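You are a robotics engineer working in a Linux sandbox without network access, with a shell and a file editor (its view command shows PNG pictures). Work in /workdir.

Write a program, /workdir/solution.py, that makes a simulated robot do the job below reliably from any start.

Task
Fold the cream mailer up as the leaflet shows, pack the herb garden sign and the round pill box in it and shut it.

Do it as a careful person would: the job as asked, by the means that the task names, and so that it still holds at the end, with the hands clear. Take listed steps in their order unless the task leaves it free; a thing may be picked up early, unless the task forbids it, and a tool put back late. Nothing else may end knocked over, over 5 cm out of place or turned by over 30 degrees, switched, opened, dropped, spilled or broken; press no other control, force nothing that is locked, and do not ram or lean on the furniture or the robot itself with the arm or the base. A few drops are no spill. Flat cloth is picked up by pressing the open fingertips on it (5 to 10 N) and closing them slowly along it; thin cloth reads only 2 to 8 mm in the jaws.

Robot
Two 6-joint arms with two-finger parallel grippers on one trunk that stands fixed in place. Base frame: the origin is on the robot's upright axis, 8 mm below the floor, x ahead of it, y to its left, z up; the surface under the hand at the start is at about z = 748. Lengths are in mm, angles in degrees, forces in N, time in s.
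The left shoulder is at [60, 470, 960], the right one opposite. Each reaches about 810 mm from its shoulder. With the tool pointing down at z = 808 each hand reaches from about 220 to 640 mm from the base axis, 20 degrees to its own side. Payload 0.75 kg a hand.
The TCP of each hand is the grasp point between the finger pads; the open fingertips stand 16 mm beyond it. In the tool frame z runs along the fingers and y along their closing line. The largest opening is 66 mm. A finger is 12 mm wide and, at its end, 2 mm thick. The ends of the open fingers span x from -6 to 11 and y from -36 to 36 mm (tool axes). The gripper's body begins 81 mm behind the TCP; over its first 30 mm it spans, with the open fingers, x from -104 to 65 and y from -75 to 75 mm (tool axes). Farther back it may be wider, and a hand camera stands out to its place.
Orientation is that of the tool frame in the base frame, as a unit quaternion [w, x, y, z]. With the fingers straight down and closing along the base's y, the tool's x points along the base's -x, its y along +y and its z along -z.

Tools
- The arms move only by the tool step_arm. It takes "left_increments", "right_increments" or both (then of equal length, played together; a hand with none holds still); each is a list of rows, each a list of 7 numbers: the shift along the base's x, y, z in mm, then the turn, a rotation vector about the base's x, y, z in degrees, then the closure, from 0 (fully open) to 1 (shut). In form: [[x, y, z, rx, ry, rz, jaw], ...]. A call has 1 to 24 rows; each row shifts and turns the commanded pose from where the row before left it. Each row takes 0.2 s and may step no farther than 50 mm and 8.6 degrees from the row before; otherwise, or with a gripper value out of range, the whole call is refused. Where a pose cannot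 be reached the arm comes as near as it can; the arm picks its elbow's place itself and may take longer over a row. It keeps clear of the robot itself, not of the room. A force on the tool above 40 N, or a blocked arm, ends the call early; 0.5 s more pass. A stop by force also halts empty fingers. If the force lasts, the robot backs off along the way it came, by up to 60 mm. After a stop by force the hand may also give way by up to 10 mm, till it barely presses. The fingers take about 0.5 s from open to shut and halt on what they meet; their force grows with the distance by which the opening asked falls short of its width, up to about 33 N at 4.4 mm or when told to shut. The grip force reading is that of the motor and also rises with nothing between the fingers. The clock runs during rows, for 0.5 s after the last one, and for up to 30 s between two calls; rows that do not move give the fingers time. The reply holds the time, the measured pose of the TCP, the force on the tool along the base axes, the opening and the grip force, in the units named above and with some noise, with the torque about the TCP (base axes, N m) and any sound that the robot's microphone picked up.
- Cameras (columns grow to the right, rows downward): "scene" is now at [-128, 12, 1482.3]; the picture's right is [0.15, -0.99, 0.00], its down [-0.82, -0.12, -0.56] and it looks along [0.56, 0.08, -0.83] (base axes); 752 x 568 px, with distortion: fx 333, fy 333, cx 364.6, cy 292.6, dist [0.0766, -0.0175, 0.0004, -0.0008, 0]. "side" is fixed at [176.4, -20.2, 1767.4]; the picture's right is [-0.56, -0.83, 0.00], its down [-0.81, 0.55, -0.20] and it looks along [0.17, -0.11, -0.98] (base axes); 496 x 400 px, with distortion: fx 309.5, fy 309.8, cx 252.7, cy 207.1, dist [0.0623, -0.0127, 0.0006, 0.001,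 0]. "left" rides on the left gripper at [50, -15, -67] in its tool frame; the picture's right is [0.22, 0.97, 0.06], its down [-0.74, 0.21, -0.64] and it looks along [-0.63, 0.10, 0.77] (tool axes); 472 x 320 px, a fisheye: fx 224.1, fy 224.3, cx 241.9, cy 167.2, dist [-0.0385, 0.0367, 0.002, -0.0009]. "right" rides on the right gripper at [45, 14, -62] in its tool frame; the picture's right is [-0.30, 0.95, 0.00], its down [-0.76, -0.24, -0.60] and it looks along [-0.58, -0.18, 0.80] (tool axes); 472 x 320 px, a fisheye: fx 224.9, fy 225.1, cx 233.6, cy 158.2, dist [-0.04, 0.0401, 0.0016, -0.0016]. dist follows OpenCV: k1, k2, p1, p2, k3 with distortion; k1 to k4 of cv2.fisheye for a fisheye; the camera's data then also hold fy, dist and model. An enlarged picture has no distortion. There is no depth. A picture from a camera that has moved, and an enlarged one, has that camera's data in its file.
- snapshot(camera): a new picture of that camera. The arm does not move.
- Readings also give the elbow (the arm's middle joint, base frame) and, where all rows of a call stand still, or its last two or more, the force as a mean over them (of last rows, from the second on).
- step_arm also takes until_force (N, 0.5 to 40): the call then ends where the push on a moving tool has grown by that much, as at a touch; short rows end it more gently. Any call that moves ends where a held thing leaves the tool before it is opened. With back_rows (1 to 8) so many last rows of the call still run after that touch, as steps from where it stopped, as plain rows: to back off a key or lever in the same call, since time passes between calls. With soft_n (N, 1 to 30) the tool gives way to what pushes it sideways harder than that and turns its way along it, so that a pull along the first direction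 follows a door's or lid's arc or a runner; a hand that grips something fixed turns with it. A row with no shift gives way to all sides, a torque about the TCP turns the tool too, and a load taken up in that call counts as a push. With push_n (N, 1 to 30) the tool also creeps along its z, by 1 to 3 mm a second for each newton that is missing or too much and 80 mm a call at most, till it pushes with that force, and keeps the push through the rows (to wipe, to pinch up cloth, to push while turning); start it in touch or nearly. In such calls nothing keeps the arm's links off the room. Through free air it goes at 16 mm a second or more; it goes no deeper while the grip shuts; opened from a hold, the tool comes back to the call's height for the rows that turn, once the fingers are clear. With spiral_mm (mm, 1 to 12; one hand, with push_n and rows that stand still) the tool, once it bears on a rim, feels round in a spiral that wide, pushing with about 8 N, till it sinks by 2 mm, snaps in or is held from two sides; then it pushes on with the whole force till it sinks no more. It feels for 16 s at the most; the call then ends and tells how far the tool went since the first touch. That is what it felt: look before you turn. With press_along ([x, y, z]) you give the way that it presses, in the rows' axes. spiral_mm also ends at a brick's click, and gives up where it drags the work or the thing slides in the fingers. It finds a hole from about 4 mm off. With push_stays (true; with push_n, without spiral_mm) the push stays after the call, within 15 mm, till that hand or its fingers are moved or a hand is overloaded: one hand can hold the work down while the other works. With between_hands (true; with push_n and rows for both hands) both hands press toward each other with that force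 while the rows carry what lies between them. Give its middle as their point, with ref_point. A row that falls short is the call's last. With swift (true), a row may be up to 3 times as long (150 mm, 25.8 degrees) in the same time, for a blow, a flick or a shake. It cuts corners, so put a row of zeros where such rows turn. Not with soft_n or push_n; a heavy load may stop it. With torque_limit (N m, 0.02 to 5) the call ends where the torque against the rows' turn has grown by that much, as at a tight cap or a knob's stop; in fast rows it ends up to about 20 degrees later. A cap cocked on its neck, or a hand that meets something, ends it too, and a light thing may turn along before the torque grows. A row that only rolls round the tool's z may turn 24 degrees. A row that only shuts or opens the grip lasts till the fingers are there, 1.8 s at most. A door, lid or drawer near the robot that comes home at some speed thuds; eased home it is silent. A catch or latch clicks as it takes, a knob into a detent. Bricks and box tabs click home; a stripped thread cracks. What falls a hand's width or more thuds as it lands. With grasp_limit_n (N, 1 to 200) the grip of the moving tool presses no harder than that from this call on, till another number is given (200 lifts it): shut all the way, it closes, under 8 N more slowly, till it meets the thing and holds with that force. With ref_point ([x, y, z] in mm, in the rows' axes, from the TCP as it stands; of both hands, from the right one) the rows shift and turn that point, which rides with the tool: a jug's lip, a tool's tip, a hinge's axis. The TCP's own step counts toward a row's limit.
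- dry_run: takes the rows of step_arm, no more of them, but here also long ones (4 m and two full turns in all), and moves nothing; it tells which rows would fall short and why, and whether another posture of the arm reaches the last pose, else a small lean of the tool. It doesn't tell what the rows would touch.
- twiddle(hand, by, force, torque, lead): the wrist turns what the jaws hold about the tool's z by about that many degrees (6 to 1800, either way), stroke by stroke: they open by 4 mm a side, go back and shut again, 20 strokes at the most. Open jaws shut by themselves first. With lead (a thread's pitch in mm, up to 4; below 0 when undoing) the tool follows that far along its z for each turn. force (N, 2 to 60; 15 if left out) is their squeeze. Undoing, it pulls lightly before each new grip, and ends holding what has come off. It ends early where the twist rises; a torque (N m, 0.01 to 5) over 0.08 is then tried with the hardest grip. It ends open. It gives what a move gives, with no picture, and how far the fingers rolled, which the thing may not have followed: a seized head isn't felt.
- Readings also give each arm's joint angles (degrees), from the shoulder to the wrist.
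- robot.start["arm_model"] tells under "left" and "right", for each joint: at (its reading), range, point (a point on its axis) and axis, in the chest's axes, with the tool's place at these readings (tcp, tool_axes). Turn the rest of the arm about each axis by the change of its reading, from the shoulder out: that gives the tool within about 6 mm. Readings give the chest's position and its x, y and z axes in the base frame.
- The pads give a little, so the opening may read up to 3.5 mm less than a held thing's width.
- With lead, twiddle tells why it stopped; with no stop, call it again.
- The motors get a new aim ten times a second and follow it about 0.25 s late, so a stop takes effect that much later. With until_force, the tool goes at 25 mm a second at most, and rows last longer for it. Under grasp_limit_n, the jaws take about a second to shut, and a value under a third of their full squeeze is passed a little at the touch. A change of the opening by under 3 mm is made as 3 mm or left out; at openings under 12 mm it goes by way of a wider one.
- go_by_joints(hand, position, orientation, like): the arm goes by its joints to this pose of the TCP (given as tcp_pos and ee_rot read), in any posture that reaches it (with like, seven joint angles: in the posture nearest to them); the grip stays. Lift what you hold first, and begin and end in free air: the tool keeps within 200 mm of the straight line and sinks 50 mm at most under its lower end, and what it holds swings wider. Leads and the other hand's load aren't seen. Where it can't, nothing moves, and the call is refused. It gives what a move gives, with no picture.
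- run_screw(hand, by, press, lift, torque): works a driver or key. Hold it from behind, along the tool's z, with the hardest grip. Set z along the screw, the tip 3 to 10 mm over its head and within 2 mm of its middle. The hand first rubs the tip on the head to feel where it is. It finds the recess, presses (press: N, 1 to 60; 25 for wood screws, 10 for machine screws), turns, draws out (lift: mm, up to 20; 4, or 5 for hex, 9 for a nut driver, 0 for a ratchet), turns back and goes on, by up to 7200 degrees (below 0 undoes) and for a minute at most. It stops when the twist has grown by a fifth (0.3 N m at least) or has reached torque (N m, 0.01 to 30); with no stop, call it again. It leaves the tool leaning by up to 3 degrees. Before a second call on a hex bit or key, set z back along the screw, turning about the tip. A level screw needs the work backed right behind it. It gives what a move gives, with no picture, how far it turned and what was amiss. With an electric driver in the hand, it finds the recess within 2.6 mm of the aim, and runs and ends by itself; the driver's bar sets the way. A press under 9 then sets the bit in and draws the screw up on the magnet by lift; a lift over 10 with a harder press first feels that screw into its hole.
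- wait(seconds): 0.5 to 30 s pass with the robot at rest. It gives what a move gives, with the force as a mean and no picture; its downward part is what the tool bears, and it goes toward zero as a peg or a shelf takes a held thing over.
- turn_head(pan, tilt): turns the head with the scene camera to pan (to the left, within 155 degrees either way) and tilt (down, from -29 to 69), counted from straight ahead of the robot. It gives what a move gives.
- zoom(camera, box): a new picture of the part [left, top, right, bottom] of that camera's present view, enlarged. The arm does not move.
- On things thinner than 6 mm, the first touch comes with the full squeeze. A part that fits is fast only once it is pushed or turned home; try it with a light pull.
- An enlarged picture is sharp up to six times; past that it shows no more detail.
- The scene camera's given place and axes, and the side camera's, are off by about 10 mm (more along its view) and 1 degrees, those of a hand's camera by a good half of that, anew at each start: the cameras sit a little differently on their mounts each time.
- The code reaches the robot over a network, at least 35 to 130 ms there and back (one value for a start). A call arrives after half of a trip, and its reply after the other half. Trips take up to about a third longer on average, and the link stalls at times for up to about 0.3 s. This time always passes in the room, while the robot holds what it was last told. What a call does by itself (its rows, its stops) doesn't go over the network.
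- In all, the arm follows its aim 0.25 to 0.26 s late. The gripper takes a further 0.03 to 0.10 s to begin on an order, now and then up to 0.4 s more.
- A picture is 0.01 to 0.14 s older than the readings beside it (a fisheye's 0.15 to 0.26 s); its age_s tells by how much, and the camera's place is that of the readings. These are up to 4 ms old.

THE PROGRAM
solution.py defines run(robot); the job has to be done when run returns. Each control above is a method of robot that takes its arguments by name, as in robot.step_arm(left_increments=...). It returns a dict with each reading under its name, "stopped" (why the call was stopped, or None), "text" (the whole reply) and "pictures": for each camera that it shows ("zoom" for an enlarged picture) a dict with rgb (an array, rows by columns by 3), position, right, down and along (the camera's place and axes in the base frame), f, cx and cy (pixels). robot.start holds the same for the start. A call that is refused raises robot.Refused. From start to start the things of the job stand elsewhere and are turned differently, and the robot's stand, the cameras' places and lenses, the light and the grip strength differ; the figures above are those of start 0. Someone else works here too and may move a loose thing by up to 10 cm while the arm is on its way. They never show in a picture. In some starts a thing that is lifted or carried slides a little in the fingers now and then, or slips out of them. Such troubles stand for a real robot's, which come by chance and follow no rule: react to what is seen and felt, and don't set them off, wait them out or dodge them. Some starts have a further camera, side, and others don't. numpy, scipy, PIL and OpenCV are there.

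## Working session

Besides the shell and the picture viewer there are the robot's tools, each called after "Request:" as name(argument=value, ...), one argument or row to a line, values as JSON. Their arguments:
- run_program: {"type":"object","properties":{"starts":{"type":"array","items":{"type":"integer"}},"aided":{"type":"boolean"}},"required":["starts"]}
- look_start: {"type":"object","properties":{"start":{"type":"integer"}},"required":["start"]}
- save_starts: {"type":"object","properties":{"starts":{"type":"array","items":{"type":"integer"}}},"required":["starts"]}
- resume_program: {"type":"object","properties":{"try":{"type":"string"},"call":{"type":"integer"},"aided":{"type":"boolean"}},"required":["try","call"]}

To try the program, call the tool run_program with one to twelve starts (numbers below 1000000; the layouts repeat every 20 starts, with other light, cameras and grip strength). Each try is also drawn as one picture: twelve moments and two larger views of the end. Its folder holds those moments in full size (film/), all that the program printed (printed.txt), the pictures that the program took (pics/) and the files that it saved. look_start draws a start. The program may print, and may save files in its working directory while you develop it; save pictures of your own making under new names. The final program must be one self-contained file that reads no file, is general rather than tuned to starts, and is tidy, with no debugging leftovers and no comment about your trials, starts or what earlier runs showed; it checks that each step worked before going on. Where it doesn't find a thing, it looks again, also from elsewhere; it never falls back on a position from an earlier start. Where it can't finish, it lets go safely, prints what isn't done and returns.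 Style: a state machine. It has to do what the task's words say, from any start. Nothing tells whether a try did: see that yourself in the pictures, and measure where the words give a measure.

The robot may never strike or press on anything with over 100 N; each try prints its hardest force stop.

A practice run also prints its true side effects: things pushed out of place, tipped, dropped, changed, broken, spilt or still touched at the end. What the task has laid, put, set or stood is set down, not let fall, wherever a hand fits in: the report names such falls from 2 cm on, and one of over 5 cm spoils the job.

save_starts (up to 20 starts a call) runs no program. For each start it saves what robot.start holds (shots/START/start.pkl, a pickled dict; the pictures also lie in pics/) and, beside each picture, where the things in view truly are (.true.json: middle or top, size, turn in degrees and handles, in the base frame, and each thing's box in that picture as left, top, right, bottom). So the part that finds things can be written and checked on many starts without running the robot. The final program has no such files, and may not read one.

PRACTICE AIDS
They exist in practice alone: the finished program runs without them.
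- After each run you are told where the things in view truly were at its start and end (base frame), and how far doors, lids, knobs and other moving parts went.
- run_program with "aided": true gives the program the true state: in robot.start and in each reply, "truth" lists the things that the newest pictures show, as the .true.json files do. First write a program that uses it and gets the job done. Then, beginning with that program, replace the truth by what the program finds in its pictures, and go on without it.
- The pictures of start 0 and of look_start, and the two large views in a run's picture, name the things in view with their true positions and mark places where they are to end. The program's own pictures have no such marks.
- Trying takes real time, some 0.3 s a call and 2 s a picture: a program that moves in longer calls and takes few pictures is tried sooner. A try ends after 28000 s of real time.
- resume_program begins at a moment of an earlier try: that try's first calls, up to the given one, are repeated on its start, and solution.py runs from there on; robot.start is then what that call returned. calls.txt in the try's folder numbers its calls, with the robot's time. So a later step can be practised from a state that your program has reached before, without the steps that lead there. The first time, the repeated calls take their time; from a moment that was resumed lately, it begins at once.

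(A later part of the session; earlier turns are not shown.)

```bash
cd /workdir && ls && wc -l src/*.py exp/*.py tools/* && cat src/core.py src/model.py
```

```text
__pycache__
exp
old
pics
runs
shots
solution.py
src
start0
tmp
tools
  103 src/arm.py
  123 src/core.py
   90 src/dev.py
  146 src/fold.py
   66 src/geom.py
   87 src/model.py
  114 src/rig.py
   21 exp/seq.py
    9 tools/lg.py
   10 tools/lst.py
   11 tools/mk.py
   14 tools/mont.py
    5 tools/pre.py
   19 tools/pv.py
   12 tools/show.py
    3 tools/v.sh
  833 total
import numpy as np
import cv2
from scipy.spatial.transform import Rotation
from scipy.optimize import least_squares
from scipy import ndimage

HANDS = ("left", "right")
SIDE = {"left": 1, "right": -1}
UPPER_ARM, FOREARM, WRIST_TO_TCP, UPPER_BEND = 305.9, 300.0, 199.8, 11.3
EX, EY, EZ = np.eye(3)


def vec(*a):
    return np.array(a, float)


def unit(v):
    v = np.asarray(v, float)
    return v / np.linalg.norm(v)


def turn(axis, degrees):
    return Rotation.from_rotvec(unit(axis) * np.radians(degrees)).as_matrix()


def rotvec(R):
    return np.degrees(Rotation.from_matrix(R).as_rotvec())


def from_rotvec(v):
    return Rotation.from_rotvec(np.radians(v)).as_matrix()


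def from_quat(q):
    return Rotation.from_quat([q[1], q[2], q[3], q[0]]).as_matrix()


def sind(a):
    return np.sin(np.radians(a))


def cosd(a):
    return np.cos(np.radians(a))


def atan2d(y, x):
    return np.degrees(np.arctan2(y, x))


def tool_axes(z, y):
    """Tool orientation with the fingers along z, closing as nearly along y as can be."""
    z = unit(z)
    y = unit(np.asarray(y, float) - z * np.dot(y, z))
    return np.column_stack([np.cross(y, z), y, z])


def arm_joints(hand, p, R):
    """Joint angles (waist, shoulder, elbow, forearm roll, wrist pitch, wrist roll) and the wrist's reach."""
    w = p - R[:, 2] * WRIST_TO_TCP - vec(60, 470 * SIDE[hand], 960)
    reach = np.linalg.norm(w)
    d = min(reach, UPPER_ARM + FOREARM - 1e-6)
    waist = atan2d(w[1], w[0])
    inner = np.degrees(np.arccos((UPPER_ARM**2 + d**2 - FOREARM**2) / (2 * UPPER_ARM * d)))
    bend = np.degrees(np.arccos((d**2 - UPPER_ARM**2 - FOREARM**2) / (2 * UPPER_ARM * FOREARM)))
    upper = atan2d(np.hypot(w[0], w[1]), w[2]) - inner
    M = (turn(EZ, waist) @ turn(EY, upper + bend)).T @ R
    pitch = np.degrees(np.arccos(np.clip(M[2, 2], -1, 1)))
    q = vec(waist, upper - UPPER_BEND, bend + UPPER_BEND, atan2d(M[1, 2], M[0, 2]), pitch, atan2d(M[2, 1], -M[2, 0]))
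    return q, reach


class Camera:
    """One picture with its lens and its place."""

    def __init__(self, pic):
        self.rgb = np.asarray(pic["rgb"])
        self.p = np.array(pic["position"], float)
        u, _, vt = np.linalg.svd(np.column_stack([pic["right"], pic["down"], pic["along"]]))
        self.R = u @ vt
        self.f = vec(pic["f"], pic.get("fy", pic["f"]))
        self.c = vec(pic["cx"], pic["cy"])
        self.dist = None if pic.get("dist") is None else np.array(pic["dist"], float)
        self.fisheye = pic.get("model") == "fisheye"

    def lens(self, q):
        """Pixels of points given in the camera's own axes."""
        q = np.atleast_2d(q)
        if self.fisheye:
            r = np.hypot(q[:, 0], q[:, 1]) + 1e-9
            t = np.arctan2(r, q[:, 2])
            t2 = np.minimum(t * t, 2.0)
            k = self.dist
            xy = q[:, :2] * (t * (1 + t2 * (k[0] + t2 * (k[1] + t2 * (k[2] + t2 * k[3])))) / r)[:, None]
        else:
            xy = q[:, :2] / np.maximum(q[:, 2:], 1e-3)
            if self.dist is not None:
                k1, k2, p1, p2, k3 = self.dist
                x, y = xy.T
                r2 = np.minimum(x * x + y * y, 3.0)
                g = 1 + r2 * (k1 + r2 * (k2 + r2 * k3))
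                xy = np.column_stack([x * g + 2 * p1 * x * y + p2 * (r2 + 2 * x * x),
                                      y * g + p1 * (r2 + 2 * y * y) + 2 * p2 * x * y])
        return xy * self.f + self.c

    def project(self, points):
        return self.lens((np.atleast_2d(points) - self.p) @ self.R)

    def own_rays(self, pixels):
        px = np.asarray(pixels, float).reshape(-1, 1, 2)
        K = np.array([[self.f[0], 0, self.c[0]], [0, self.f[1], self.c[1]], [0, 0, 1]])
        if self.fisheye:
            xy = cv2.fisheye.undistortPoints(px, K, self.dist)
        else:
            xy = cv2.undistortPoints(px, K, self.dist)
        d = np.column_stack([xy.reshape(-1, 2), np.ones(len(px))])
        return d / np.linalg.norm(d, axis=1, keepdims=True)

    def rays(self, pixels):
        return self.own_rays(pixels) @ self.R.T

    def on_level(self, pixels, z):
        d = self.rays(pixels)
        return self.p + d * ((z - self.p[2]) / d[:, 2])[:, None]


# ----------------------------------------------------------------------------
# The mailer's die-cut. Its own frame: origin on the table under the middle of
# the floor, x toward the lid, y to the left, z up.
# ----------------------------------------------------------------------------

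CARD = 2.8
MID = CARD / 2


def mailer_panels():
    """name: (parent, a point of the crease, the crease's axis, outline when flat)."""
    def both(half):
        return half + [(x, -y) for x, y in reversed(half)]

    notch = [(-115 + 11.3 * cosd(a), 11.3 * sind(a)) for a in (90, 60, 30, 10)]
    panels = {
        "floor": (None, (0, 0), EX, both([(-54, 88.2), (54, 88.2)])),
        "front": ("floor", (-54, 0), EY, both([(-54, 85), (-115, 85)] + notch)),
        "back": ("floor", (54, 0), -EY, both([(54, 85), (115, 85)])),
        "lid": ("back", (115, 0), -EY, both([(115, 77.2), (220, 77.2)])),
        "tuck": ("lid", (220, 0), -EY, both([(220, 71.8), (254, 71.8), (261, 70.3), (267.6, 65.8), (271.7, 59.5), (273, 52)])),
    }
    ear = [(57.5, 85), (57.5, 130), (61.5, 134), (97, 134), (111.2, 109.3), (112.7, 85)]
    wing = [(118, 77.2), (119.5, 85.5), (122.5, 92.5), (129, 102.3), (138.5, 111.6), (151.2, 121), (162.2, 128.1),
            (194.8, 128.1), (213.2, 77.2)]
    for hand, s in SIDE.items():
        for name, parent, y0, outline in (
                ("front ear", "front", 85, [(-x, y) for x, y in ear]),
                ("back ear", "back", 85, ear),
                ("wing", "lid", 77.2, wing),
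                ("outer", "floor", 88.2, [(-54, 88.2), (-55.5, 94), (-55.5, 149.2), (55.5, 149.2), (55.5, 94), (54, 88.2)]),
                ("top", hand + " outer", 149.2, [(-51.3, 149.2), (-51.2, 156), (51.2, 156), (51.3, 149.2)]),
                ("inner", hand + " top", 156, [(-51.2, 156), (-48.3, 213.7), (48.3, 213.7), (51.2, 156)])):
            panels[hand + " " + name] = (parent, (0, s * y0), s * EX, [(x, s * y) for x, y in outline])
    return {name: (parent, vec(*point, MID), axis, np.array(outline, float))
            for name, (parent, point, axis, outline) in panels.items()}


PANELS = mailer_panels()
SLOTS = [np.array([(a * 17.2, b * 79), (a * 40, b * 79), (a * 40, b * 83.7), (a * 17.2, b * 83.7)])
         for a in (1, -1) for b in (1, -1)]


def folded(angles):
    """For each panel the (R, t) that takes its flat points to where they lie at these crease angles."""
    placed = {}
    for name, (parent, point, axis, _) in PANELS.items():
        R0, t0 = placed.get(parent, (np.eye(3), np.zeros(3)))
        R = turn(axis, angles.get(name, 0.0))
        placed[name] = (R0 @ R, R0 @ (point - R @ point) + t0)
    return placed


def edge_samples(outline, step):
    """Points along a closed outline, each with its outward normal."""
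    points, normals = [], []
    area = np.sum(outline[:, 0] * np.roll(outline[:, 1], -1) - outline[:, 1] * np.roll(outline[:, 0], -1))
    for a, b in zip(outline, np.roll(outline, -1, 0)):
        n = max(1, int(round(np.linalg.norm(b - a) / step)))
        d = unit(b - a) * np.sign(area)
        for i in range(n):
            points.append(a + (b - a) * (i + 0.5) / n)
            normals.append((d[1], -d[0]))
    return np.array(points), np.array(normals)


def inside(outline, point, margin=0.0):
    return cv2.pointPolygonTest(outline.astype(np.float32), (float(point[0]), float(point[1])), True) > -margin


def blank_rim():
    """The flat blank's rim and its slots: points on the top face and their outward normals."""
    rim = []
    for name, (_, _, _, outline) in PANELS.items():
        for p, n in zip(*edge_samples(outline, 4.0)):
            at_tab = abs(p[1]) > 212 and 15 < abs(p[0]) < 41
            if not at_tab and not any(inside(o[3], p + n * d) for o in PANELS.values() for d in (1, 4, 7)):
                rim.append((*p, CARD, *n, 0))
    for slot in SLOTS:
        rim += [(*p, CARD, *-n, 0) for p, n in zip(*edge_samples(slot, 4.0))]
    rim = np.array(rim)
    return rim[:, :3], rim[:, 3:]


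RIM, RIM_NORMAL = blank_rim()
```

```bash
cd /workdir && cat src/arm.py src/rig.py src/fold.py
```

```text
# ----------------------------------------------------------------------------
# The arms: where the hand truly is, and what to command to get it somewhere.
# ----------------------------------------------------------------------------

DOWN = tool_axes(-EZ, EY)
JOINT_PLAY = vec(0.22, 0.0, 0.46, 0.14, 0.11, 0.28)
JOINT_PLAY_PER_NM = vec(0, 0.095, 0, 0, 0, 0)
JOINT_SAG_PER_NM = vec(0, 0.17, 0.17, 0.3, 0.2, 0)
JOINT_STIFFNESS = vec(1.25, 4.8, 3.9, 0.9, 1.7, 0.4)
JOINT_FLEX_PER_NM = vec(0, 0, 0.3, 1.5, 0, 0)


def arm_statics(hand, p, R):
    """Joint angles, the Jacobian (mm and degrees per degree) and each joint's load from gravity (N m)."""
    q, _ = arm_joints(hand, p, R)
    shoulder = vec(60, 470 * SIDE[hand], 960)
    waist = turn(EZ, q[0])
    across = waist @ EY
    elbow = shoulder + waist @ turn(EY, q[1] + UPPER_BEND) @ EZ * UPPER_ARM
    forearm = waist @ turn(EY, q[1] + q[2])
    wrist = p - R[:, 2] * WRIST_TO_TCP
    axes = np.array([EZ, across, across, forearm[:, 2], forearm @ turn(EZ, q[3]) @ EY, R[:, 2]])
    points = np.array([shoulder, shoulder, elbow, wrist, wrist, wrist])
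    load = np.zeros(6)
    for centre, mass, joints in (((shoulder + elbow) / 2, 0.9, 2), ((elbow + wrist) / 2, 0.75, 3),
                                 (p - R @ vec(12, 0, 105), 0.75, 6)):
        load[:joints] += (np.cross(centre - points, -EZ * 0.00981 * mass) * axes).sum(1)[:joints]
    return q, np.vstack([np.radians(np.cross(axes, p - points).T), axes.T]), load


class Arm:
    def __init__(self, hand, reading):
        self.hand = hand
        self.offsets = np.zeros(6)
        self.flex = JOINT_FLEX_PER_NM.copy()
        self.shift = np.zeros(3)
        self.mount = np.zeros(6)
        self.lead = np.zeros(6)
        self.bias = np.zeros(6)
        self.jaw = 0.0
        self.push = np.zeros(3)
        self.take(reading)
        self.restart()
        self.command = (self.command[0], DOWN if np.linalg.norm(rotvec(self.read[1] @ DOWN.T)) < 3 else self.command[1])

    def take(self, reading):
        self.read = (np.array(reading[self.hand + "_tcp_pos"], float), from_quat(reading[self.hand + "_ee_rot"]))
        self.force = np.array(reading[self.hand + "_contact_force"], float)
        self.width = float(reading[self.hand + "_grip_width"])

    def restart(self):
        """Go on from where the hand is, as after a stop."""
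        self.aim = self.pose
        self.joints = arm_joints(self.hand, *self.read)[0]
        self.lead = np.zeros(6)
        self.command = self.command_for(*self.aim)

    def to_true(self, p, R):
        _, J, load = arm_statics(self.hand, p, R)
        e = J @ (self.offsets + self.flex * load)
        return p + e[:3] + self.shift, from_rotvec(e[3:]) @ R

    def to_read(self, p, R):
        pr, Rr = p, R
        for _ in range(2):
            pt, Rt = self.to_true(pr, Rr)
            pr, Rr = pr + p - pt, R @ Rt.T @ Rr
        return pr, Rr

    @property
    def pose(self):
        return self.to_true(*self.read)

    def command_for(self, p, R):
        """The command that brings the hand to a true pose: it leads each joint by its friction and its sag."""
        p, R = self.to_read(p, R)
        q, J, load = arm_statics(self.hand, p, R)
        self.lead = np.clip(self.lead + ((q - self.joints + 180) % 360 - 180) / 0.06, -1, 1)
        self.joints = q
        torque = np.degrees(J[:3].T @ self.push) / 1000
        e = J @ (self.lead * (JOINT_PLAY + JOINT_PLAY_PER_NM * abs(load)) - JOINT_SAG_PER_NM * load
                 + torque / JOINT_STIFFNESS)
        return p + e[:3] - self.bias[:3], from_rotvec(e[3:]) @ R @ from_rotvec(-self.bias[3:])

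    def row_to(self, p, R, jaw, push):
        self.push = push
        pc, Rc = self.command_for(p, R)
        shift, spin = pc - self.command[0], rotvec(Rc @ self.command[1].T)
        shift *= min(1, 49.5 / max(np.linalg.norm(shift), 1e-9))
        spin *= min(1, 8.5 / max(np.linalg.norm(spin), 1e-9))
        self.command = (self.command[0] + shift, from_rotvec(spin) @ self.command[1])
        self.aim, self.jaw = (p, R), jaw
        return [float(x) for x in (*shift, *spin, jaw)]

    def miss(self):
        p, R = self.pose
        return np.r_[p - self.aim[0], rotvec(self.aim[1].T @ R)]

    def learn(self, gain=0.7):
        """After a move through free air: take up what the model of the joints leaves over."""
        self.bias += gain * self.miss()


# ----------------------------------------------------------------------------
# Moves. They are written for the right hand in the mailer's frame; the left
# hand makes their mirror image.
# ----------------------------------------------------------------------------

TIP = vec(3.5, 0, 16)
OPEN = 66.0
NO_FORCE = np.zeros(3)


class Trouble(Exception):
    """A step did not go as it should."""


def lean(toward, tilt, yaw):
    """The tool turned by yaw about the upright, then tilted so that the fingers point to the bearing `toward`."""
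    return turn(turn(EZ, toward) @ EY, -tilt) @ turn(EZ, yaw) @ DOWN


def steps(a, b, n):
    return np.linspace(a, b, n + 1)[1:]


class Rig:
    def __init__(self, robot):
        self.robot = robot
        self.arms = {name: Arm(name, robot.start) for name in HANDS}
        self.heard = []

    def call(self, name, **arguments):
        reply = getattr(self.robot, name)(**arguments)
        if "left_tcp_pos" in reply:
            for arm in self.arms.values():
                arm.take(reply)
        for line in reply["text"].split("\n"):
            if line.startswith("heard:"):
                self.heard += [word.strip() for word in line[6:].split(",")]
        return reply

    def rows(self, arm, path, speed):
        """Cut a path of (position, orientation, closure, force) into rows."""
        rows = []
        (p0, R0), jaw0, f0 = arm.aim, arm.jaw, arm.push
        for p, R, jaw, f in path:
            spin = rotvec(R @ R0.T)
            n = int(np.ceil(max(0.5, np.linalg.norm(p - p0) / speed, np.linalg.norm(spin) / 7, np.linalg.norm(f - f0) / 5)))
            rows += [(p0 + (p - p0) * s, from_rotvec(spin * s) @ R0, jaw0 + (jaw - jaw0) * s, f0 + (f - f0) * s)
                     for s in steps(0, 1, n)]
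            p0, R0, jaw0, f0 = p, R, jaw, f
        return rows

    def move(self, paths, speed=30, free=False):
        """Play the hands' paths together. After a free move the arms learn what they missed by."""
        rows = {name: self.rows(self.arms[name], path, speed) for name, path in paths.items()}
        count = max(map(len, rows.values()))
        done = 0
        while done < count:
            batch = range(done, min(count, done + 24))
            reply = self.call("step_arm", **{
                name + "_increments": [self.arms[name].row_to(*own[min(i, len(own) - 1)]) for i in batch]
                for name, own in rows.items()})
            why = reply["stopped"] or ("out of reach" if "out of reach" in reply["text"] else None)
            if not why:
                done += len(batch)
                continue
            for name in rows:
                self.arms[name].restart()
            if "left the tool" not in why:
                raise Trouble(why)
            done += int(why.split("row ")[1].split()[0])
            count = max(count, done + 1)
        if free:
            for name in rows:
                self.arms[name].learn()


class Hand:
    def __init__(self, rig, mailer, name):
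        self.rig, self.mailer, self.name, self.arm = rig, mailer, name, rig.arms[name]
        self.mirror = np.diag([1.0, -SIDE[name], 1.0])

    def at(self, point, R, gap=0.0, pad=0, force=NO_FORCE):
        """A waypoint that puts a fingertip (pad -1 or 1), or the point between the two, at `point`."""
        axes = self.mailer.axes @ self.mirror
        R = axes @ R @ self.mirror
        tip = self.mirror @ (TIP + EY * pad * gap / 2)
        return self.mailer.origin + axes @ np.asarray(point, float) - R @ tip, R, 1 - gap / OPEN, axes @ np.asarray(force, float)

    def here(self, shift=NO_FORCE, gap=None, force=NO_FORCE):
        axes = self.mailer.axes @ self.mirror
        p, R = self.arm.aim
        return p + axes @ np.asarray(shift, float), R, self.arm.jaw if gap is None else 1 - gap / OPEN, axes @ np.asarray(force, float)

    def tip(self):
        p, R = self.arm.pose
        return self.mirror @ self.mailer.axes.T @ (p + R @ TIP - self.mailer.origin)

    def go(self, *path, speed=30, free=False):
        self.rig.move({self.name: path}, speed, free)

    def way_home(self, height=130):
        rise = max(0.0, height - self.tip()[2])
        return [self.here(), self.here(EZ * rise), self.at((-10, -250, 150), lean(90, 20, 90), OPEN * (1 - self.arm.jaw))]

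    def home(self, height=130):
        self.go(*self.way_home(height), speed=40)

    def press(self, x, y, R, gap=OPEN, pad=0, force=20.0, above=80):
        """Hold the card down with the fingertips."""
        point = vec(x, y, CARD + 5 * abs(R[2, 0]))
        self.go(self.at(point + EZ * above, R, gap, pad), self.at(point + EZ * 12, R, gap, pad), free=True)
        self.go(self.at(point, R, gap, pad), self.at(point, R, gap, pad, -EZ * force), speed=5)


# ----------------------------------------------------------------------------
# Folding. Card springs back by about half, so a flap that has to stay is
# folded far past its place.
# ----------------------------------------------------------------------------


class Mailer:
    """Where the mailer is and how far each crease is folded."""

    def __init__(self):
        self.origin, self.yaw, self.angles = np.zeros(3), 0.0, dict.fromkeys(PANELS, 0.0)

    @property
    def axes(self):
        return turn(EZ, self.yaw)


def on_panel(name, x, y, z=0.0, **angles):
    """Where a point of the flat blank lies when the creases stand at these angles."""
    R, t = folded({key.replace("_", " "): a for key, a in angles.items()})[name]
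    return R @ vec(x, y, z) + t


def slide(left, right, x, y, yaw):
    """Drag the card over the table with a fingertip on each side flap."""
    mailer, hands = left.mailer, (left, right)
    R = lean(100, 35, 90)
    spot = vec(0, -150, CARD + 3)

    def both(height, force=NO_FORCE):
        return {hand.name: [hand.at(spot + EZ * height, R, force=force)] for hand in hands}

    left.rig.move(both(60))
    left.rig.move(both(10), free=True)
    left.rig.move(both(0, -EZ * 5), 4)
    start, goal = np.r_[mailer.origin[:2], mailer.yaw], vec(x, y, yaw)
    paths = {hand.name: [] for hand in hands}
    for share in steps(0, 1, 8):
        mailer.origin[0], mailer.origin[1], mailer.yaw = start + (goal - start) * share
        for name, path in both(0, -EZ * 5).items():
            paths[name] += path
    left.rig.move(paths, 12)
    left.rig.move({hand.name: hand.way_home(60) for hand in hands}, 40)


def scoop(hand, holder, edge, outward, hinge, axis, R, pad, angle, preload, moment):
    """Lift a flat edge by friction: a fingertip on the table presses against it and follows it round its crease."""
    edge, outward, hinge = vec(*edge, 1), vec(*outward, 0), vec(*hinge, 1)
    lift = moment / np.linalg.norm(np.cross(edge - hinge, axis))

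    def lifted(a, push=0.0, off=0.0):
        swing = turn(axis, a)
        force = swing @ (EZ * lift * min(1, a / 10) - outward * push) if push else NO_FORCE
        return hand.at(hinge + swing @ (edge + outward * off - hinge), R, OPEN, pad, force)

    before = edge + outward * 9
    hand.go(hand.at(before + EZ * 70, R, OPEN, pad), hand.at(before + EZ * 12, R, OPEN, pad), free=True)
    hand.go(hand.at(before, R, OPEN, pad, -EZ * 2), hand.at(edge, R, OPEN, pad, -EZ * 2), speed=4)
    brace = vec(outward[0], -outward[1], 0) * preload * 0.7
    hand.rig.move({holder.name: [holder.here(force=brace - EZ * 22)],
                   hand.name: [hand.at(edge, R, OPEN, pad, -outward * preload - EZ * 2)]})
    hand.go(*[lifted(a, preload) for a in steps(0, angle, 9)], speed=20)
    hand.rig.peek('lift')
    hand.rig.move({holder.name: [holder.here(force=-EZ * 20)],
                   hand.name: [lifted(a, preload / 2) for a in steps(angle, angle / 2, 4)] + [lifted(angle / 2, off=18)]}, 15)


def start_back_wall(left, right):
    left.press(-15, 20, lean(90, 42, 90))
    scoop(right, left, (204, -103), (0.94, -0.34), (54, -103), -EY, lean(160, 6, 70), -1, 50, 7, 240)
    right.home()


def raise_back_wall(left, right):
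    rest = right.mailer.angles["back"] + 0.6 * right.mailer.angles["lid"]
    R = lean(95, 50, 90)

    def behind(a, r, y, push=0.0):
        return right.at((54 + r * cosd(a), y, r * sind(a)), R, force=push * vec(-sind(a), 0, cosd(a)))

    entry = max(7.0, rest - 14)
    right.go(right.at((215, -120, 130), R), behind(entry, 182, -110), free=True)
    right.go(behind(entry, 182, -54), behind(entry + 8, 182, -54), speed=12)
    right.rig.peek('under')
    left.go(left.here(), left.here(EZ * 40))
    left.press(0, -175, lean(100, 35, 90), above=40)
    right.go(*[behind(a, 180, -52) for a in steps(entry + 8, 100, 10)], behind(110, 165, -50), behind(120, 145, -48),
             behind(130, 125, -45, 2), behind(140, 120, -45, 4), speed=20)
    right.rig.peek('over')
    right.go(behind(125, 135, -48), behind(110, 165, -50), *[behind(a, 180, -52) for a in steps(110, 58, 5)],
             behind(58, 190, -170), speed=25)
    right.home()


def start_front_wall(left, right):
    left.press(27, -75, lean(90, 47, 90), 30)
    scoop(right, left, (-115, 42), (-1, 0), (-54, 42), EY, lean(50, 11, 90), 1, 55, 12, 200)
    right.go(right.here(EZ * 30))


def raise_front_wall(right):
    R = lean(15, 23, 90)

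    def under(a, r=48, push=0.0):
        return right.at((-54 - r * cosd(a), 26, 2 + r * sind(a)), R, 33, 1, push * vec(sind(a), 0, cosd(a)))

    right.go(right.at((-124, 26, 40), R, 33, 1), right.at((-122, 26, 10), R, 33, 1), speed=12, free=True)
    right.go(under(0, 66), under(0, 56), under(8, 53), under(16, 50, 2), under(24, 48, 4), speed=5)
    right.go(*[under(a, push=4) for a in steps(24, 135, 10)], under(146, push=6), speed=12)
    right.rig.peek('over')
    right.go(*[under(a) for a in steps(146, 50, 8)], right.at((-90, 20, 110), R, 33, 1), speed=15)
    right.home()


def fold_back_ear(hand):
    wall = hand.mailer.angles["back"]

    def behind(a, R, r=35, h=10, rise=0):
        point = on_panel("right back ear", 54 + h, -85 - r, -2, back=wall, right_back_ear=a)
        return hand.at(point + EZ * rise, R, 40, -1)

    side, upright, front = lean(105, 40, 90), lean(70, 12, 90), lean(-5, 30, 90)
    hand.go(hand.at((75, -190, 60), side, 40, -1), hand.at((75, -150, 14), side, 40, -1), free=True)
    hand.go(*[behind(a, side) for a in steps(-35, 75, 8)], behind(85, upright),
            behind(105, lean(10, 22, 90)), *[behind(a, front) for a in steps(105, 175, 5)], speed=8)
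    hand.rig.peek('back ear')
    hand.go(*[behind(a, front) for a in steps(175, 105, 4)], behind(85, upright), behind(55, side),
            hand.at((20, -150, 60), side, 40, -1), speed=12)


def fold_front_ear(hand):
    wall = hand.mailer.angles["front"]
    R = lean(90, 40, 90)

    def behind(a, gap=50, r=35, h=10):
        return hand.at(on_panel("right front ear", -54 - h, -85 - r, -2, front=wall, right_front_ear=a), R, gap, -1)

    inward = [hand.at((-26, -72, 19), R, 46, -1), hand.at((-32, -58, 17), R, 36, -1), hand.at((-37, -45, 15), R, 30, -1)]
    hand.go(hand.at((-74, -170, 60), R, 50, -1), hand.at((-74, -150, 14), R, 50, -1), free=True)
    hand.go(*[behind(a) for a in steps(-35, 85, 9)], speed=8)
    hand.rig.peek('front ear')
    hand.go(*inward, hand.at((-53, -45, 15), R, 0, -1), speed=5)
    hand.rig.peek('pinch')
    hand.go(*inward[::-1], hand.at((-27, -105, 22), R, 55, -1), hand.at((-27, -150, 80), R, 55, -1), speed=10)
```

```bash
cd /workdir && cat src/geom.py src/dev.py exp/seq.py tools/mk.py tools/pv.py tools/v.sh tools/pre.py
```

```text
# dev only: collision model
def _box(x,y,z): return np.array([(a,b,c) for c in z for a in x for b in y],float)
def hand_parts(hand,width):
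    P={}
    for s in (1,-1):
        w=width/2
        sec=lambda z,x0,x1,t:[(x,s*y,z) for x in (x0,x1) for y in (w,w+t)]
        n='+' if s>0 else '-'
        P['tip'+n]=np.array(sec(16,-1,9,2.5)+sec(-14,-12,17.5,14),float)
        P['fing'+n]=np.array(sec(-14,-12,17.5,14)+sec(-40,-22,25,23),float)
        P['root'+n]=np.array(sec(-40,-27,29,24)+sec(-78,-27,29,24),float)
    P['rail']=_box((-21,30),(-76,76),(-78,-107))
    P['body']=_box((-35,30),(-28,28),(-107,-200))
    P['arm']=_box((-75,-20),(-15,15),(-110,-140))
    P['d405']=_box((-120,-70),(-22,22),(-93,-140))
    c=vec(50,-15,-67) if hand=='left' else vec(45,14,-62)
    P['cube']=_box((-10,22),(-16,16),(6,-26))+c
    return P
def _fill(b,step=5):
    n=[max(2,int(np.linalg.norm(b[7]-b[7-k])/step)+1) for k in (4,2,1)]
    u,v,w=[a.ravel() for a in np.meshgrid(*[np.linspace(0,1,k) for k in n],indexing='ij')]
    keep=(u%1==0)|(v%1==0)|(w%1==0); u,v,w=u[keep,None],v[keep,None],w[keep,None]
    return sum(b[4*i+2*j+k]*(u if i else 1-u)*(v if j else 1-v)*(w if k else 1-w) for i in (0,1) for j in (0,1) for k in (0,1))
_HP={}
def hand_points(hand,p,R,width):
    k=(hand,round(width))
    if k not in _HP:
        P={n:_fill(b) for n,b in hand_parts(hand,width).items()}
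        _HP[k]=(np.vstack(list(P.values())),np.array([n for n,v in P.items() for _ in v]))
    pts,names=_HP[k]
    return pts@R.T+p,names
def _sdf(o):
    im=np.zeros((560,560),np.uint8); cv2.fillPoly(im,[np.int32(np.round((o+280)*8))],1,shift=3)
    return cv2.distanceTransform(1-im,cv2.DIST_L2,5)
_SDF={n:_sdf(v[3]) for n,v in PANELS.items()}
def clearance(hand,p,R,width,C,M,angles,skip=()):
    """{thing:(mm,hand part)}"""
    pts,names=hand_points(hand,p,R,width); q=(pts-C)@M; out={}
    def put(n,d): i=np.argmin(d); out[n]=(round(float(d[i])),str(names[i]))
    for n,(Rp,t) in folded(angles).items():
        if n in skip: continue
        if abs(Rp[2,2])>0.9995 and abs((Rp@vec(*PANELS[n][3].mean(0),MID)+t)[2])<4: continue
        l=(q-t)@Rp; ij=np.clip(np.round(l[:,:2]+280).astype(int),0,559)
        put(n,np.hypot(_SDF[n][ij[:,1],ij[:,0]],np.maximum(abs(l[:,2]-MID)-MID,0)))
    put('table',np.where(np.char.startswith(names,'tip'),99,q[:,2]-CARD))
    put('slab',np.where((pts[:,0]<165)&(pts[:,2]<833),-1,np.hypot(np.maximum(pts[:,0]-165,0),np.maximum(pts[:,2]-833,0))))
    return out
def hands_gap(a,b):
    from scipy.spatial import cKDTree
    pa,na=hand_points('left',*a); pb,nb=hand_points('right',*b)
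    d,j=cKDTree(pb[::3]).query(pa[::3]); i=np.argmin(d)
    return round(float(d[i])),str(na[::3][i])+'/'+str(nb[::3][j[i]])
def joint_trouble(hand,p,R):
    q,reach=arm_joints(hand,p,R); t=[]
    if reach>590: t.append('reach %d'%reach)
    if q[1]>66: t.append('shoulder %d'%q[1])
    if not 14<q[4]<121: t.append('pitch %d'%q[4])
    if abs(q[3])>168: t.append('forearm %d'%q[3])
    if abs(q[5])>168: t.append('roll %d'%q[5])
    return t
def true_angles(T):
    A={}
    for n,t in T.items():
        if 'now' in t: A[n.replace('lid wing','wing').replace('wall top','top').replace(' wall','').replace(' flap','')]=t['now']
    return A

import pickle, time, json, builtins, traceback
np.set_printoptions(precision=1, suppress=True, linewidth=200)
def say(*a, **k):
    with open("out.txt", "a") as f: builtins.print(*a, file=f, **k)
def short(A):
    ab = lambda n: n.replace('left ','L').replace('right ','R').replace('front ear','fear').replace('back ear','bear')
    return " ".join("%s=%.0f" % (ab(n), a) for n, a in A.items() if abs(a) > 1.5)
PEEK = True
class DevRig(Rig):
    def __init__(s, robot, mailer, state=None):
        s.mailer = mailer; s.T = {}; s.n = 0; s.V = {}; s.op = ''; s.skip = (); s.shown = {}
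        if state is None:
            Rig.__init__(s, robot)
            s.scene = dict(robot.start['pictures']['scene'], rgb=np.zeros(robot.start['pictures']['scene']['rgb'].shape[:2] + (0,)))
        else:
            s.robot = robot; s.heard = []; s.arms = {}
            for h in HANDS: s.arms[h] = Arm.__new__(Arm); s.arms[h].__dict__.update(state[h])
            s.n, s.T, s.V, s.scene = state['n'], state['T'], state['V'], state['scene']; mailer.__dict__.update(state['mailer'])
        s.truth(robot.start)
    def truth(s, r):
        s.fresh = []
        for t in r.get("truth") or []:
            n = t["name"].replace("cream mailer ", ""); s.T[n] = t; s.fresh.append(n)
    def call(s, name, tag='', **kw):
        r = Rig.call(s, name, **kw); s.n += 1; s.truth(r)
        extra = [l for l in r["text"].split("\n") if not l.startswith(("t:", "left_", "right_", "chest", "head")) and "joints allow" not in l]
        if extra and name == 'step_arm': say("   !!", s.n, [e[:130] for e in extra])
        if 't' in r: s.V['t'] = r['t']
        s.log(dict(r, call=name, args=kw, tag=tag or s.op))
        return r
    def log(s, rec):
        rec['n'] = s.n
        rec["state"] = dict(n=s.n, V=s.V, T=s.T, scene=s.scene, mailer=s.mailer.__dict__, **{h: s.arms[h].__dict__ for h in HANDS})
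        with open("log.pkl", "ab") as f: pickle.dump(rec, f)
    def mark(s, op, *skip):
        s.op = op; s.skip = skip; say('#', s.n, 't=%.0f' % s.V.get('t', 0), op); s.log(dict(call='mark', tag=op))
    def move(s, paths, speed=30, free=False):
        if PREVIEW: s.check({h: s.rows(s.arms[h], p, speed) for h, p in paths.items()})
        Rig.move(s, paths, speed, free)
        for h in paths:
            a = s.arms[h]; m = a.miss()[:3] @ s.mailer.axes
            if np.linalg.norm(m) > 6: say('   ', s.n, h[0], 'miss', m, 'F', a.force, 'w', a.width)
    def check(s, P):
        N = max(map(len, P.values())); worst = {}; skip = set(s.skip); m = s.mailer
        for n, v in PANELS.items():
            if v[0] in skip: skip.add(n)
        for i in range(N - 1, -1, -1):
            S = {}
            for h in HANDS:
                p, R, j = P[h][min(i, len(P[h]) - 1)][:3] if h in P else (*s.arms[h].aim, s.arms[h].jaw)
                S[h] = (p, R, 66 * (1 - j))
                if h not in P: continue
                for n, (d, part) in clearance(h, *S[h], m.origin, m.axes, m.angles, skip).items():
                    if d < (10 if n == 'slab' else 5) and d < worst.get(h[0] + ':' + n, (99,))[0]: worst[h[0] + ':' + n] = (d, part, i)
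                for t in joint_trouble(h, p, R): worst.setdefault(h[0] + ':' + t.split()[0], (t, i))
            if i % 2 == 0 or i == N - 1:
                d, part = hands_gap(S['left'], S['right'])
                if d < 12 and d < worst.get('hands', (99,))[0]: worst['hands'] = (d, part, i)
        line = [f for f in traceback.extract_stack() if f.name not in ('move', 'go', 'check', 'home', 'press')][-1]
        if worst: say("   ??", line.name, SRC[line.lineno - 1].strip()[:50], '|', N, " ".join("%s%s" % (k, str(v).replace("'", "").replace(", ", ",")) for k, v in worst.items()))
    def peek(s, tag='', half=150, force=False):
        if PREVIEW or not (PEEK or force): return
        point = s.mailer.origin + s.mailer.axes @ vec(20, 0, 50); c = Camera(s.scene)
        u, v = c.project(point)[0]; H, W = c.rgb.shape[:2]
        b = half * c.f[0] / ((point - c.p) @ c.R[:, 2]); a = b * W / H
        u = np.clip(u, a, W - a); v = np.clip(v, b, H - b)
        s.call("zoom", tag, camera='scene', box=[float(x) for x in (u - a, v - b, u + a, v + b)])
        m = s.T.get("cream mailer", {}); A = true_angles(s.T)
        new = {n: a for n, a in A.items() if abs(a - s.shown.get(n, 0)) > 1.5}; s.shown.update(new)
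        say("   ==", s.n, tag, "M", m.get("centre"), m.get("yaw", 0) + 90, m.get("tilt") or '', "" if "cream mailer" in s.fresh else "(old)", short({n: a or 1.6 for n, a in new.items()}) , 'w', *[a.width for a in s.arms.values()])
    def look(s, tag='look', **expect):
        if PREVIEW:
            s.mailer.angles.update({k.replace('_', ' '): v for k, v in expect.items()}); return
        s.peek(tag, 190, True); m = s.T['cream mailer']
        s.mailer.origin[:2] = m['centre'][:2]; s.mailer.yaw = m['yaw'] + 90
        for n in ('front wall', 'back wall'):
            if n in s.fresh: ax = np.array(s.T[n]['axis']); s.mailer.yaw = np.degrees(np.arctan(-ax[0] / ax[1]))
        s.mailer.angles.update(true_angles(s.T))

CAL6={'left':[-5.06,4.11,1.83,-0.42,-0.57,0.11,1.24,-0.19,0.33,-3.3,-0.71,0.9,1.99,-0.49,3.,0.,0.,0.19,1.23,-0.05,-0.25],
'right':[8.88,2.9,-9.71,-0.82,-0.58,0.3,0.96,0.24,-0.71,-2.09,-1.94,2.07,-1.41,6.88,-2.39,0.,-0.19,0.71,1.36,0.26,0.18]}
def setup(robot):
    m = Mailer(); g = DevRig(robot, m, STATE)
    if STATE is None:
        for h in HANDS:
            x=np.array(CAL6[h]); a=g.arms[h]; a.mount,a.offsets,a.shift,a.flex=x[:6],x[6:12],x[12:15],x[15:21]; a.aim=a.pose
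        m.origin=vec(364.1,23.9,745.3); m.yaw=-0.87
    return g, Hand(g, m, 'left'), Hand(g, m, 'right')
PREVIEW = False

def run(robot):
    g,L,R=setup(robot)
    def s_align(): slide(L,R,350,-20,-15); g.look()
    def s_back0(): g.skip=['back']; start_back_wall(L,R); g.look(back=22)
    def s_back(): g.skip=['back']; raise_back_wall(L,R); L.home(); g.look(back=75)
    def s_move(): slide(L,R,390,-30,0); g.look()
    def s_front0(): g.skip=['front']; start_front_wall(L,R); g.look(front=20)
    def s_front(): g.skip=['front']; raise_front_wall(R); L.go(L.here(),L.here((0,-60,40))); L.home(); g.look(front=75)
    def ears(H,O):
        O.press(0,-112,lean(95,40,90)); g.look()
        g.skip=[H.name+' back ear']; fold_back_ear(H); g.look(**{H.name+'_back_ear':88})
        g.skip=['front']; fold_front_ear(H); g.look(**{H.name+'_front_ear':90}); g.skip=[]; g.move({h.name:h.way_home(80) for h in (H,O)},40)
    def s_rears(): ears(R,L)
    def s_lears(): ears(L,R)
    def s_end(): pass
    S={k[2:]:v for k,v in sorted(((k,v) for k,v in locals().items() if k.startswith('s_')),key=lambda kv:kv[1].__code__.co_firstlineno)}; N=list(S)
    try:
        for n in N[N.index(FIRST):N.index(LAST)+1]: g.mark(n); S[n]()
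        g.mark(N[N.index(LAST)+1])
    except Trouble as e: say('TROUBLE',e); g.peek('trouble')
# mk.py exp/file.py first last [run]  -> solution.py running stages first..last (resuming from that run's mark)
import sys,pickle,base64,zlib
sys.path.insert(0,'/workdir/tools'); from lg import load
s=''.join(open('/workdir/src/'+f+'.py').read() for f in('core','model','arm','rig','fold','geom','dev'))
s+='\nFIRST,LAST=%r,%r\n'%tuple(sys.argv[2:4])
if len(sys.argv)>4:
    st=[r for r in load(sys.argv[4]) if r['call']=='mark' and r['tag']==sys.argv[2]][0]['state']; print('resume call',st['n'])
    s+='\nimport base64,zlib\nSTATE=pickle.loads(zlib.decompress(base64.b64decode(%r)))\n'%base64.b64encode(zlib.compress(pickle.dumps(st)))
else: s+='\nSTATE=None\n'
s+=open(sys.argv[1]).read()
compile(s,'solution.py','exec'); open('/workdir/solution.py','w').write(s)
# offline preview of solution.py (no physics)
import os,sys,pickle,numpy as np
os.chdir('/workdir/tmp')
if os.path.exists('out.txt'): os.remove('out.txt')
src=open('/workdir/solution.py').read(); G={}; exec(src,G); G['PREVIEW']=True; G['SRC']=src.split('\n')
start=pickle.load(open('/workdir/shots/6/start.pkl','rb'))
G['DevRig'].log=lambda *a:None
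class Fake:
    start=start
    def step_arm(s,**k):
        r=dict(text='t:',stopped=None)
        for h,a in RIG[0][0].arms.items():
            p,R=a.to_read(*a.aim); q=G['Rotation'].from_matrix(R).as_quat()
            r.update({h+'_tcp_pos':p,h+'_ee_rot':[q[3],*q[:3]],h+'_contact_force':[0,0,0],h+'_grip_width':66*(1-a.jaw),h+'_grasp_force':0})
        return r
RIG=[]; su=G['setup']
G['setup']=lambda r:(RIG.append(su(r)),RIG[0])[1]
G['run'](Fake())
print(''.join(l for l in open('out.txt') if '??' in l))
#!/bin/bash
# v.sh cols width [sel..] : newest run
cd /workdir; d=$(ls -d runs/* | tail -1); grep -v "^[0-9]* go " $d/out.txt | cut -c1-200; tail -5 $d/printed.txt; python3 tools/show.py $(basename $d) "$@"
import sys; sys.path[:0]=['/workdir/tools']
for _f in('core','model','arm','geom'): exec(open(f'/workdir/src/{_f}.py').read())
from lg import load; from mont import mont
import pickle
np.set_printoptions(precision=2,suppress=True,linewidth=200)
```

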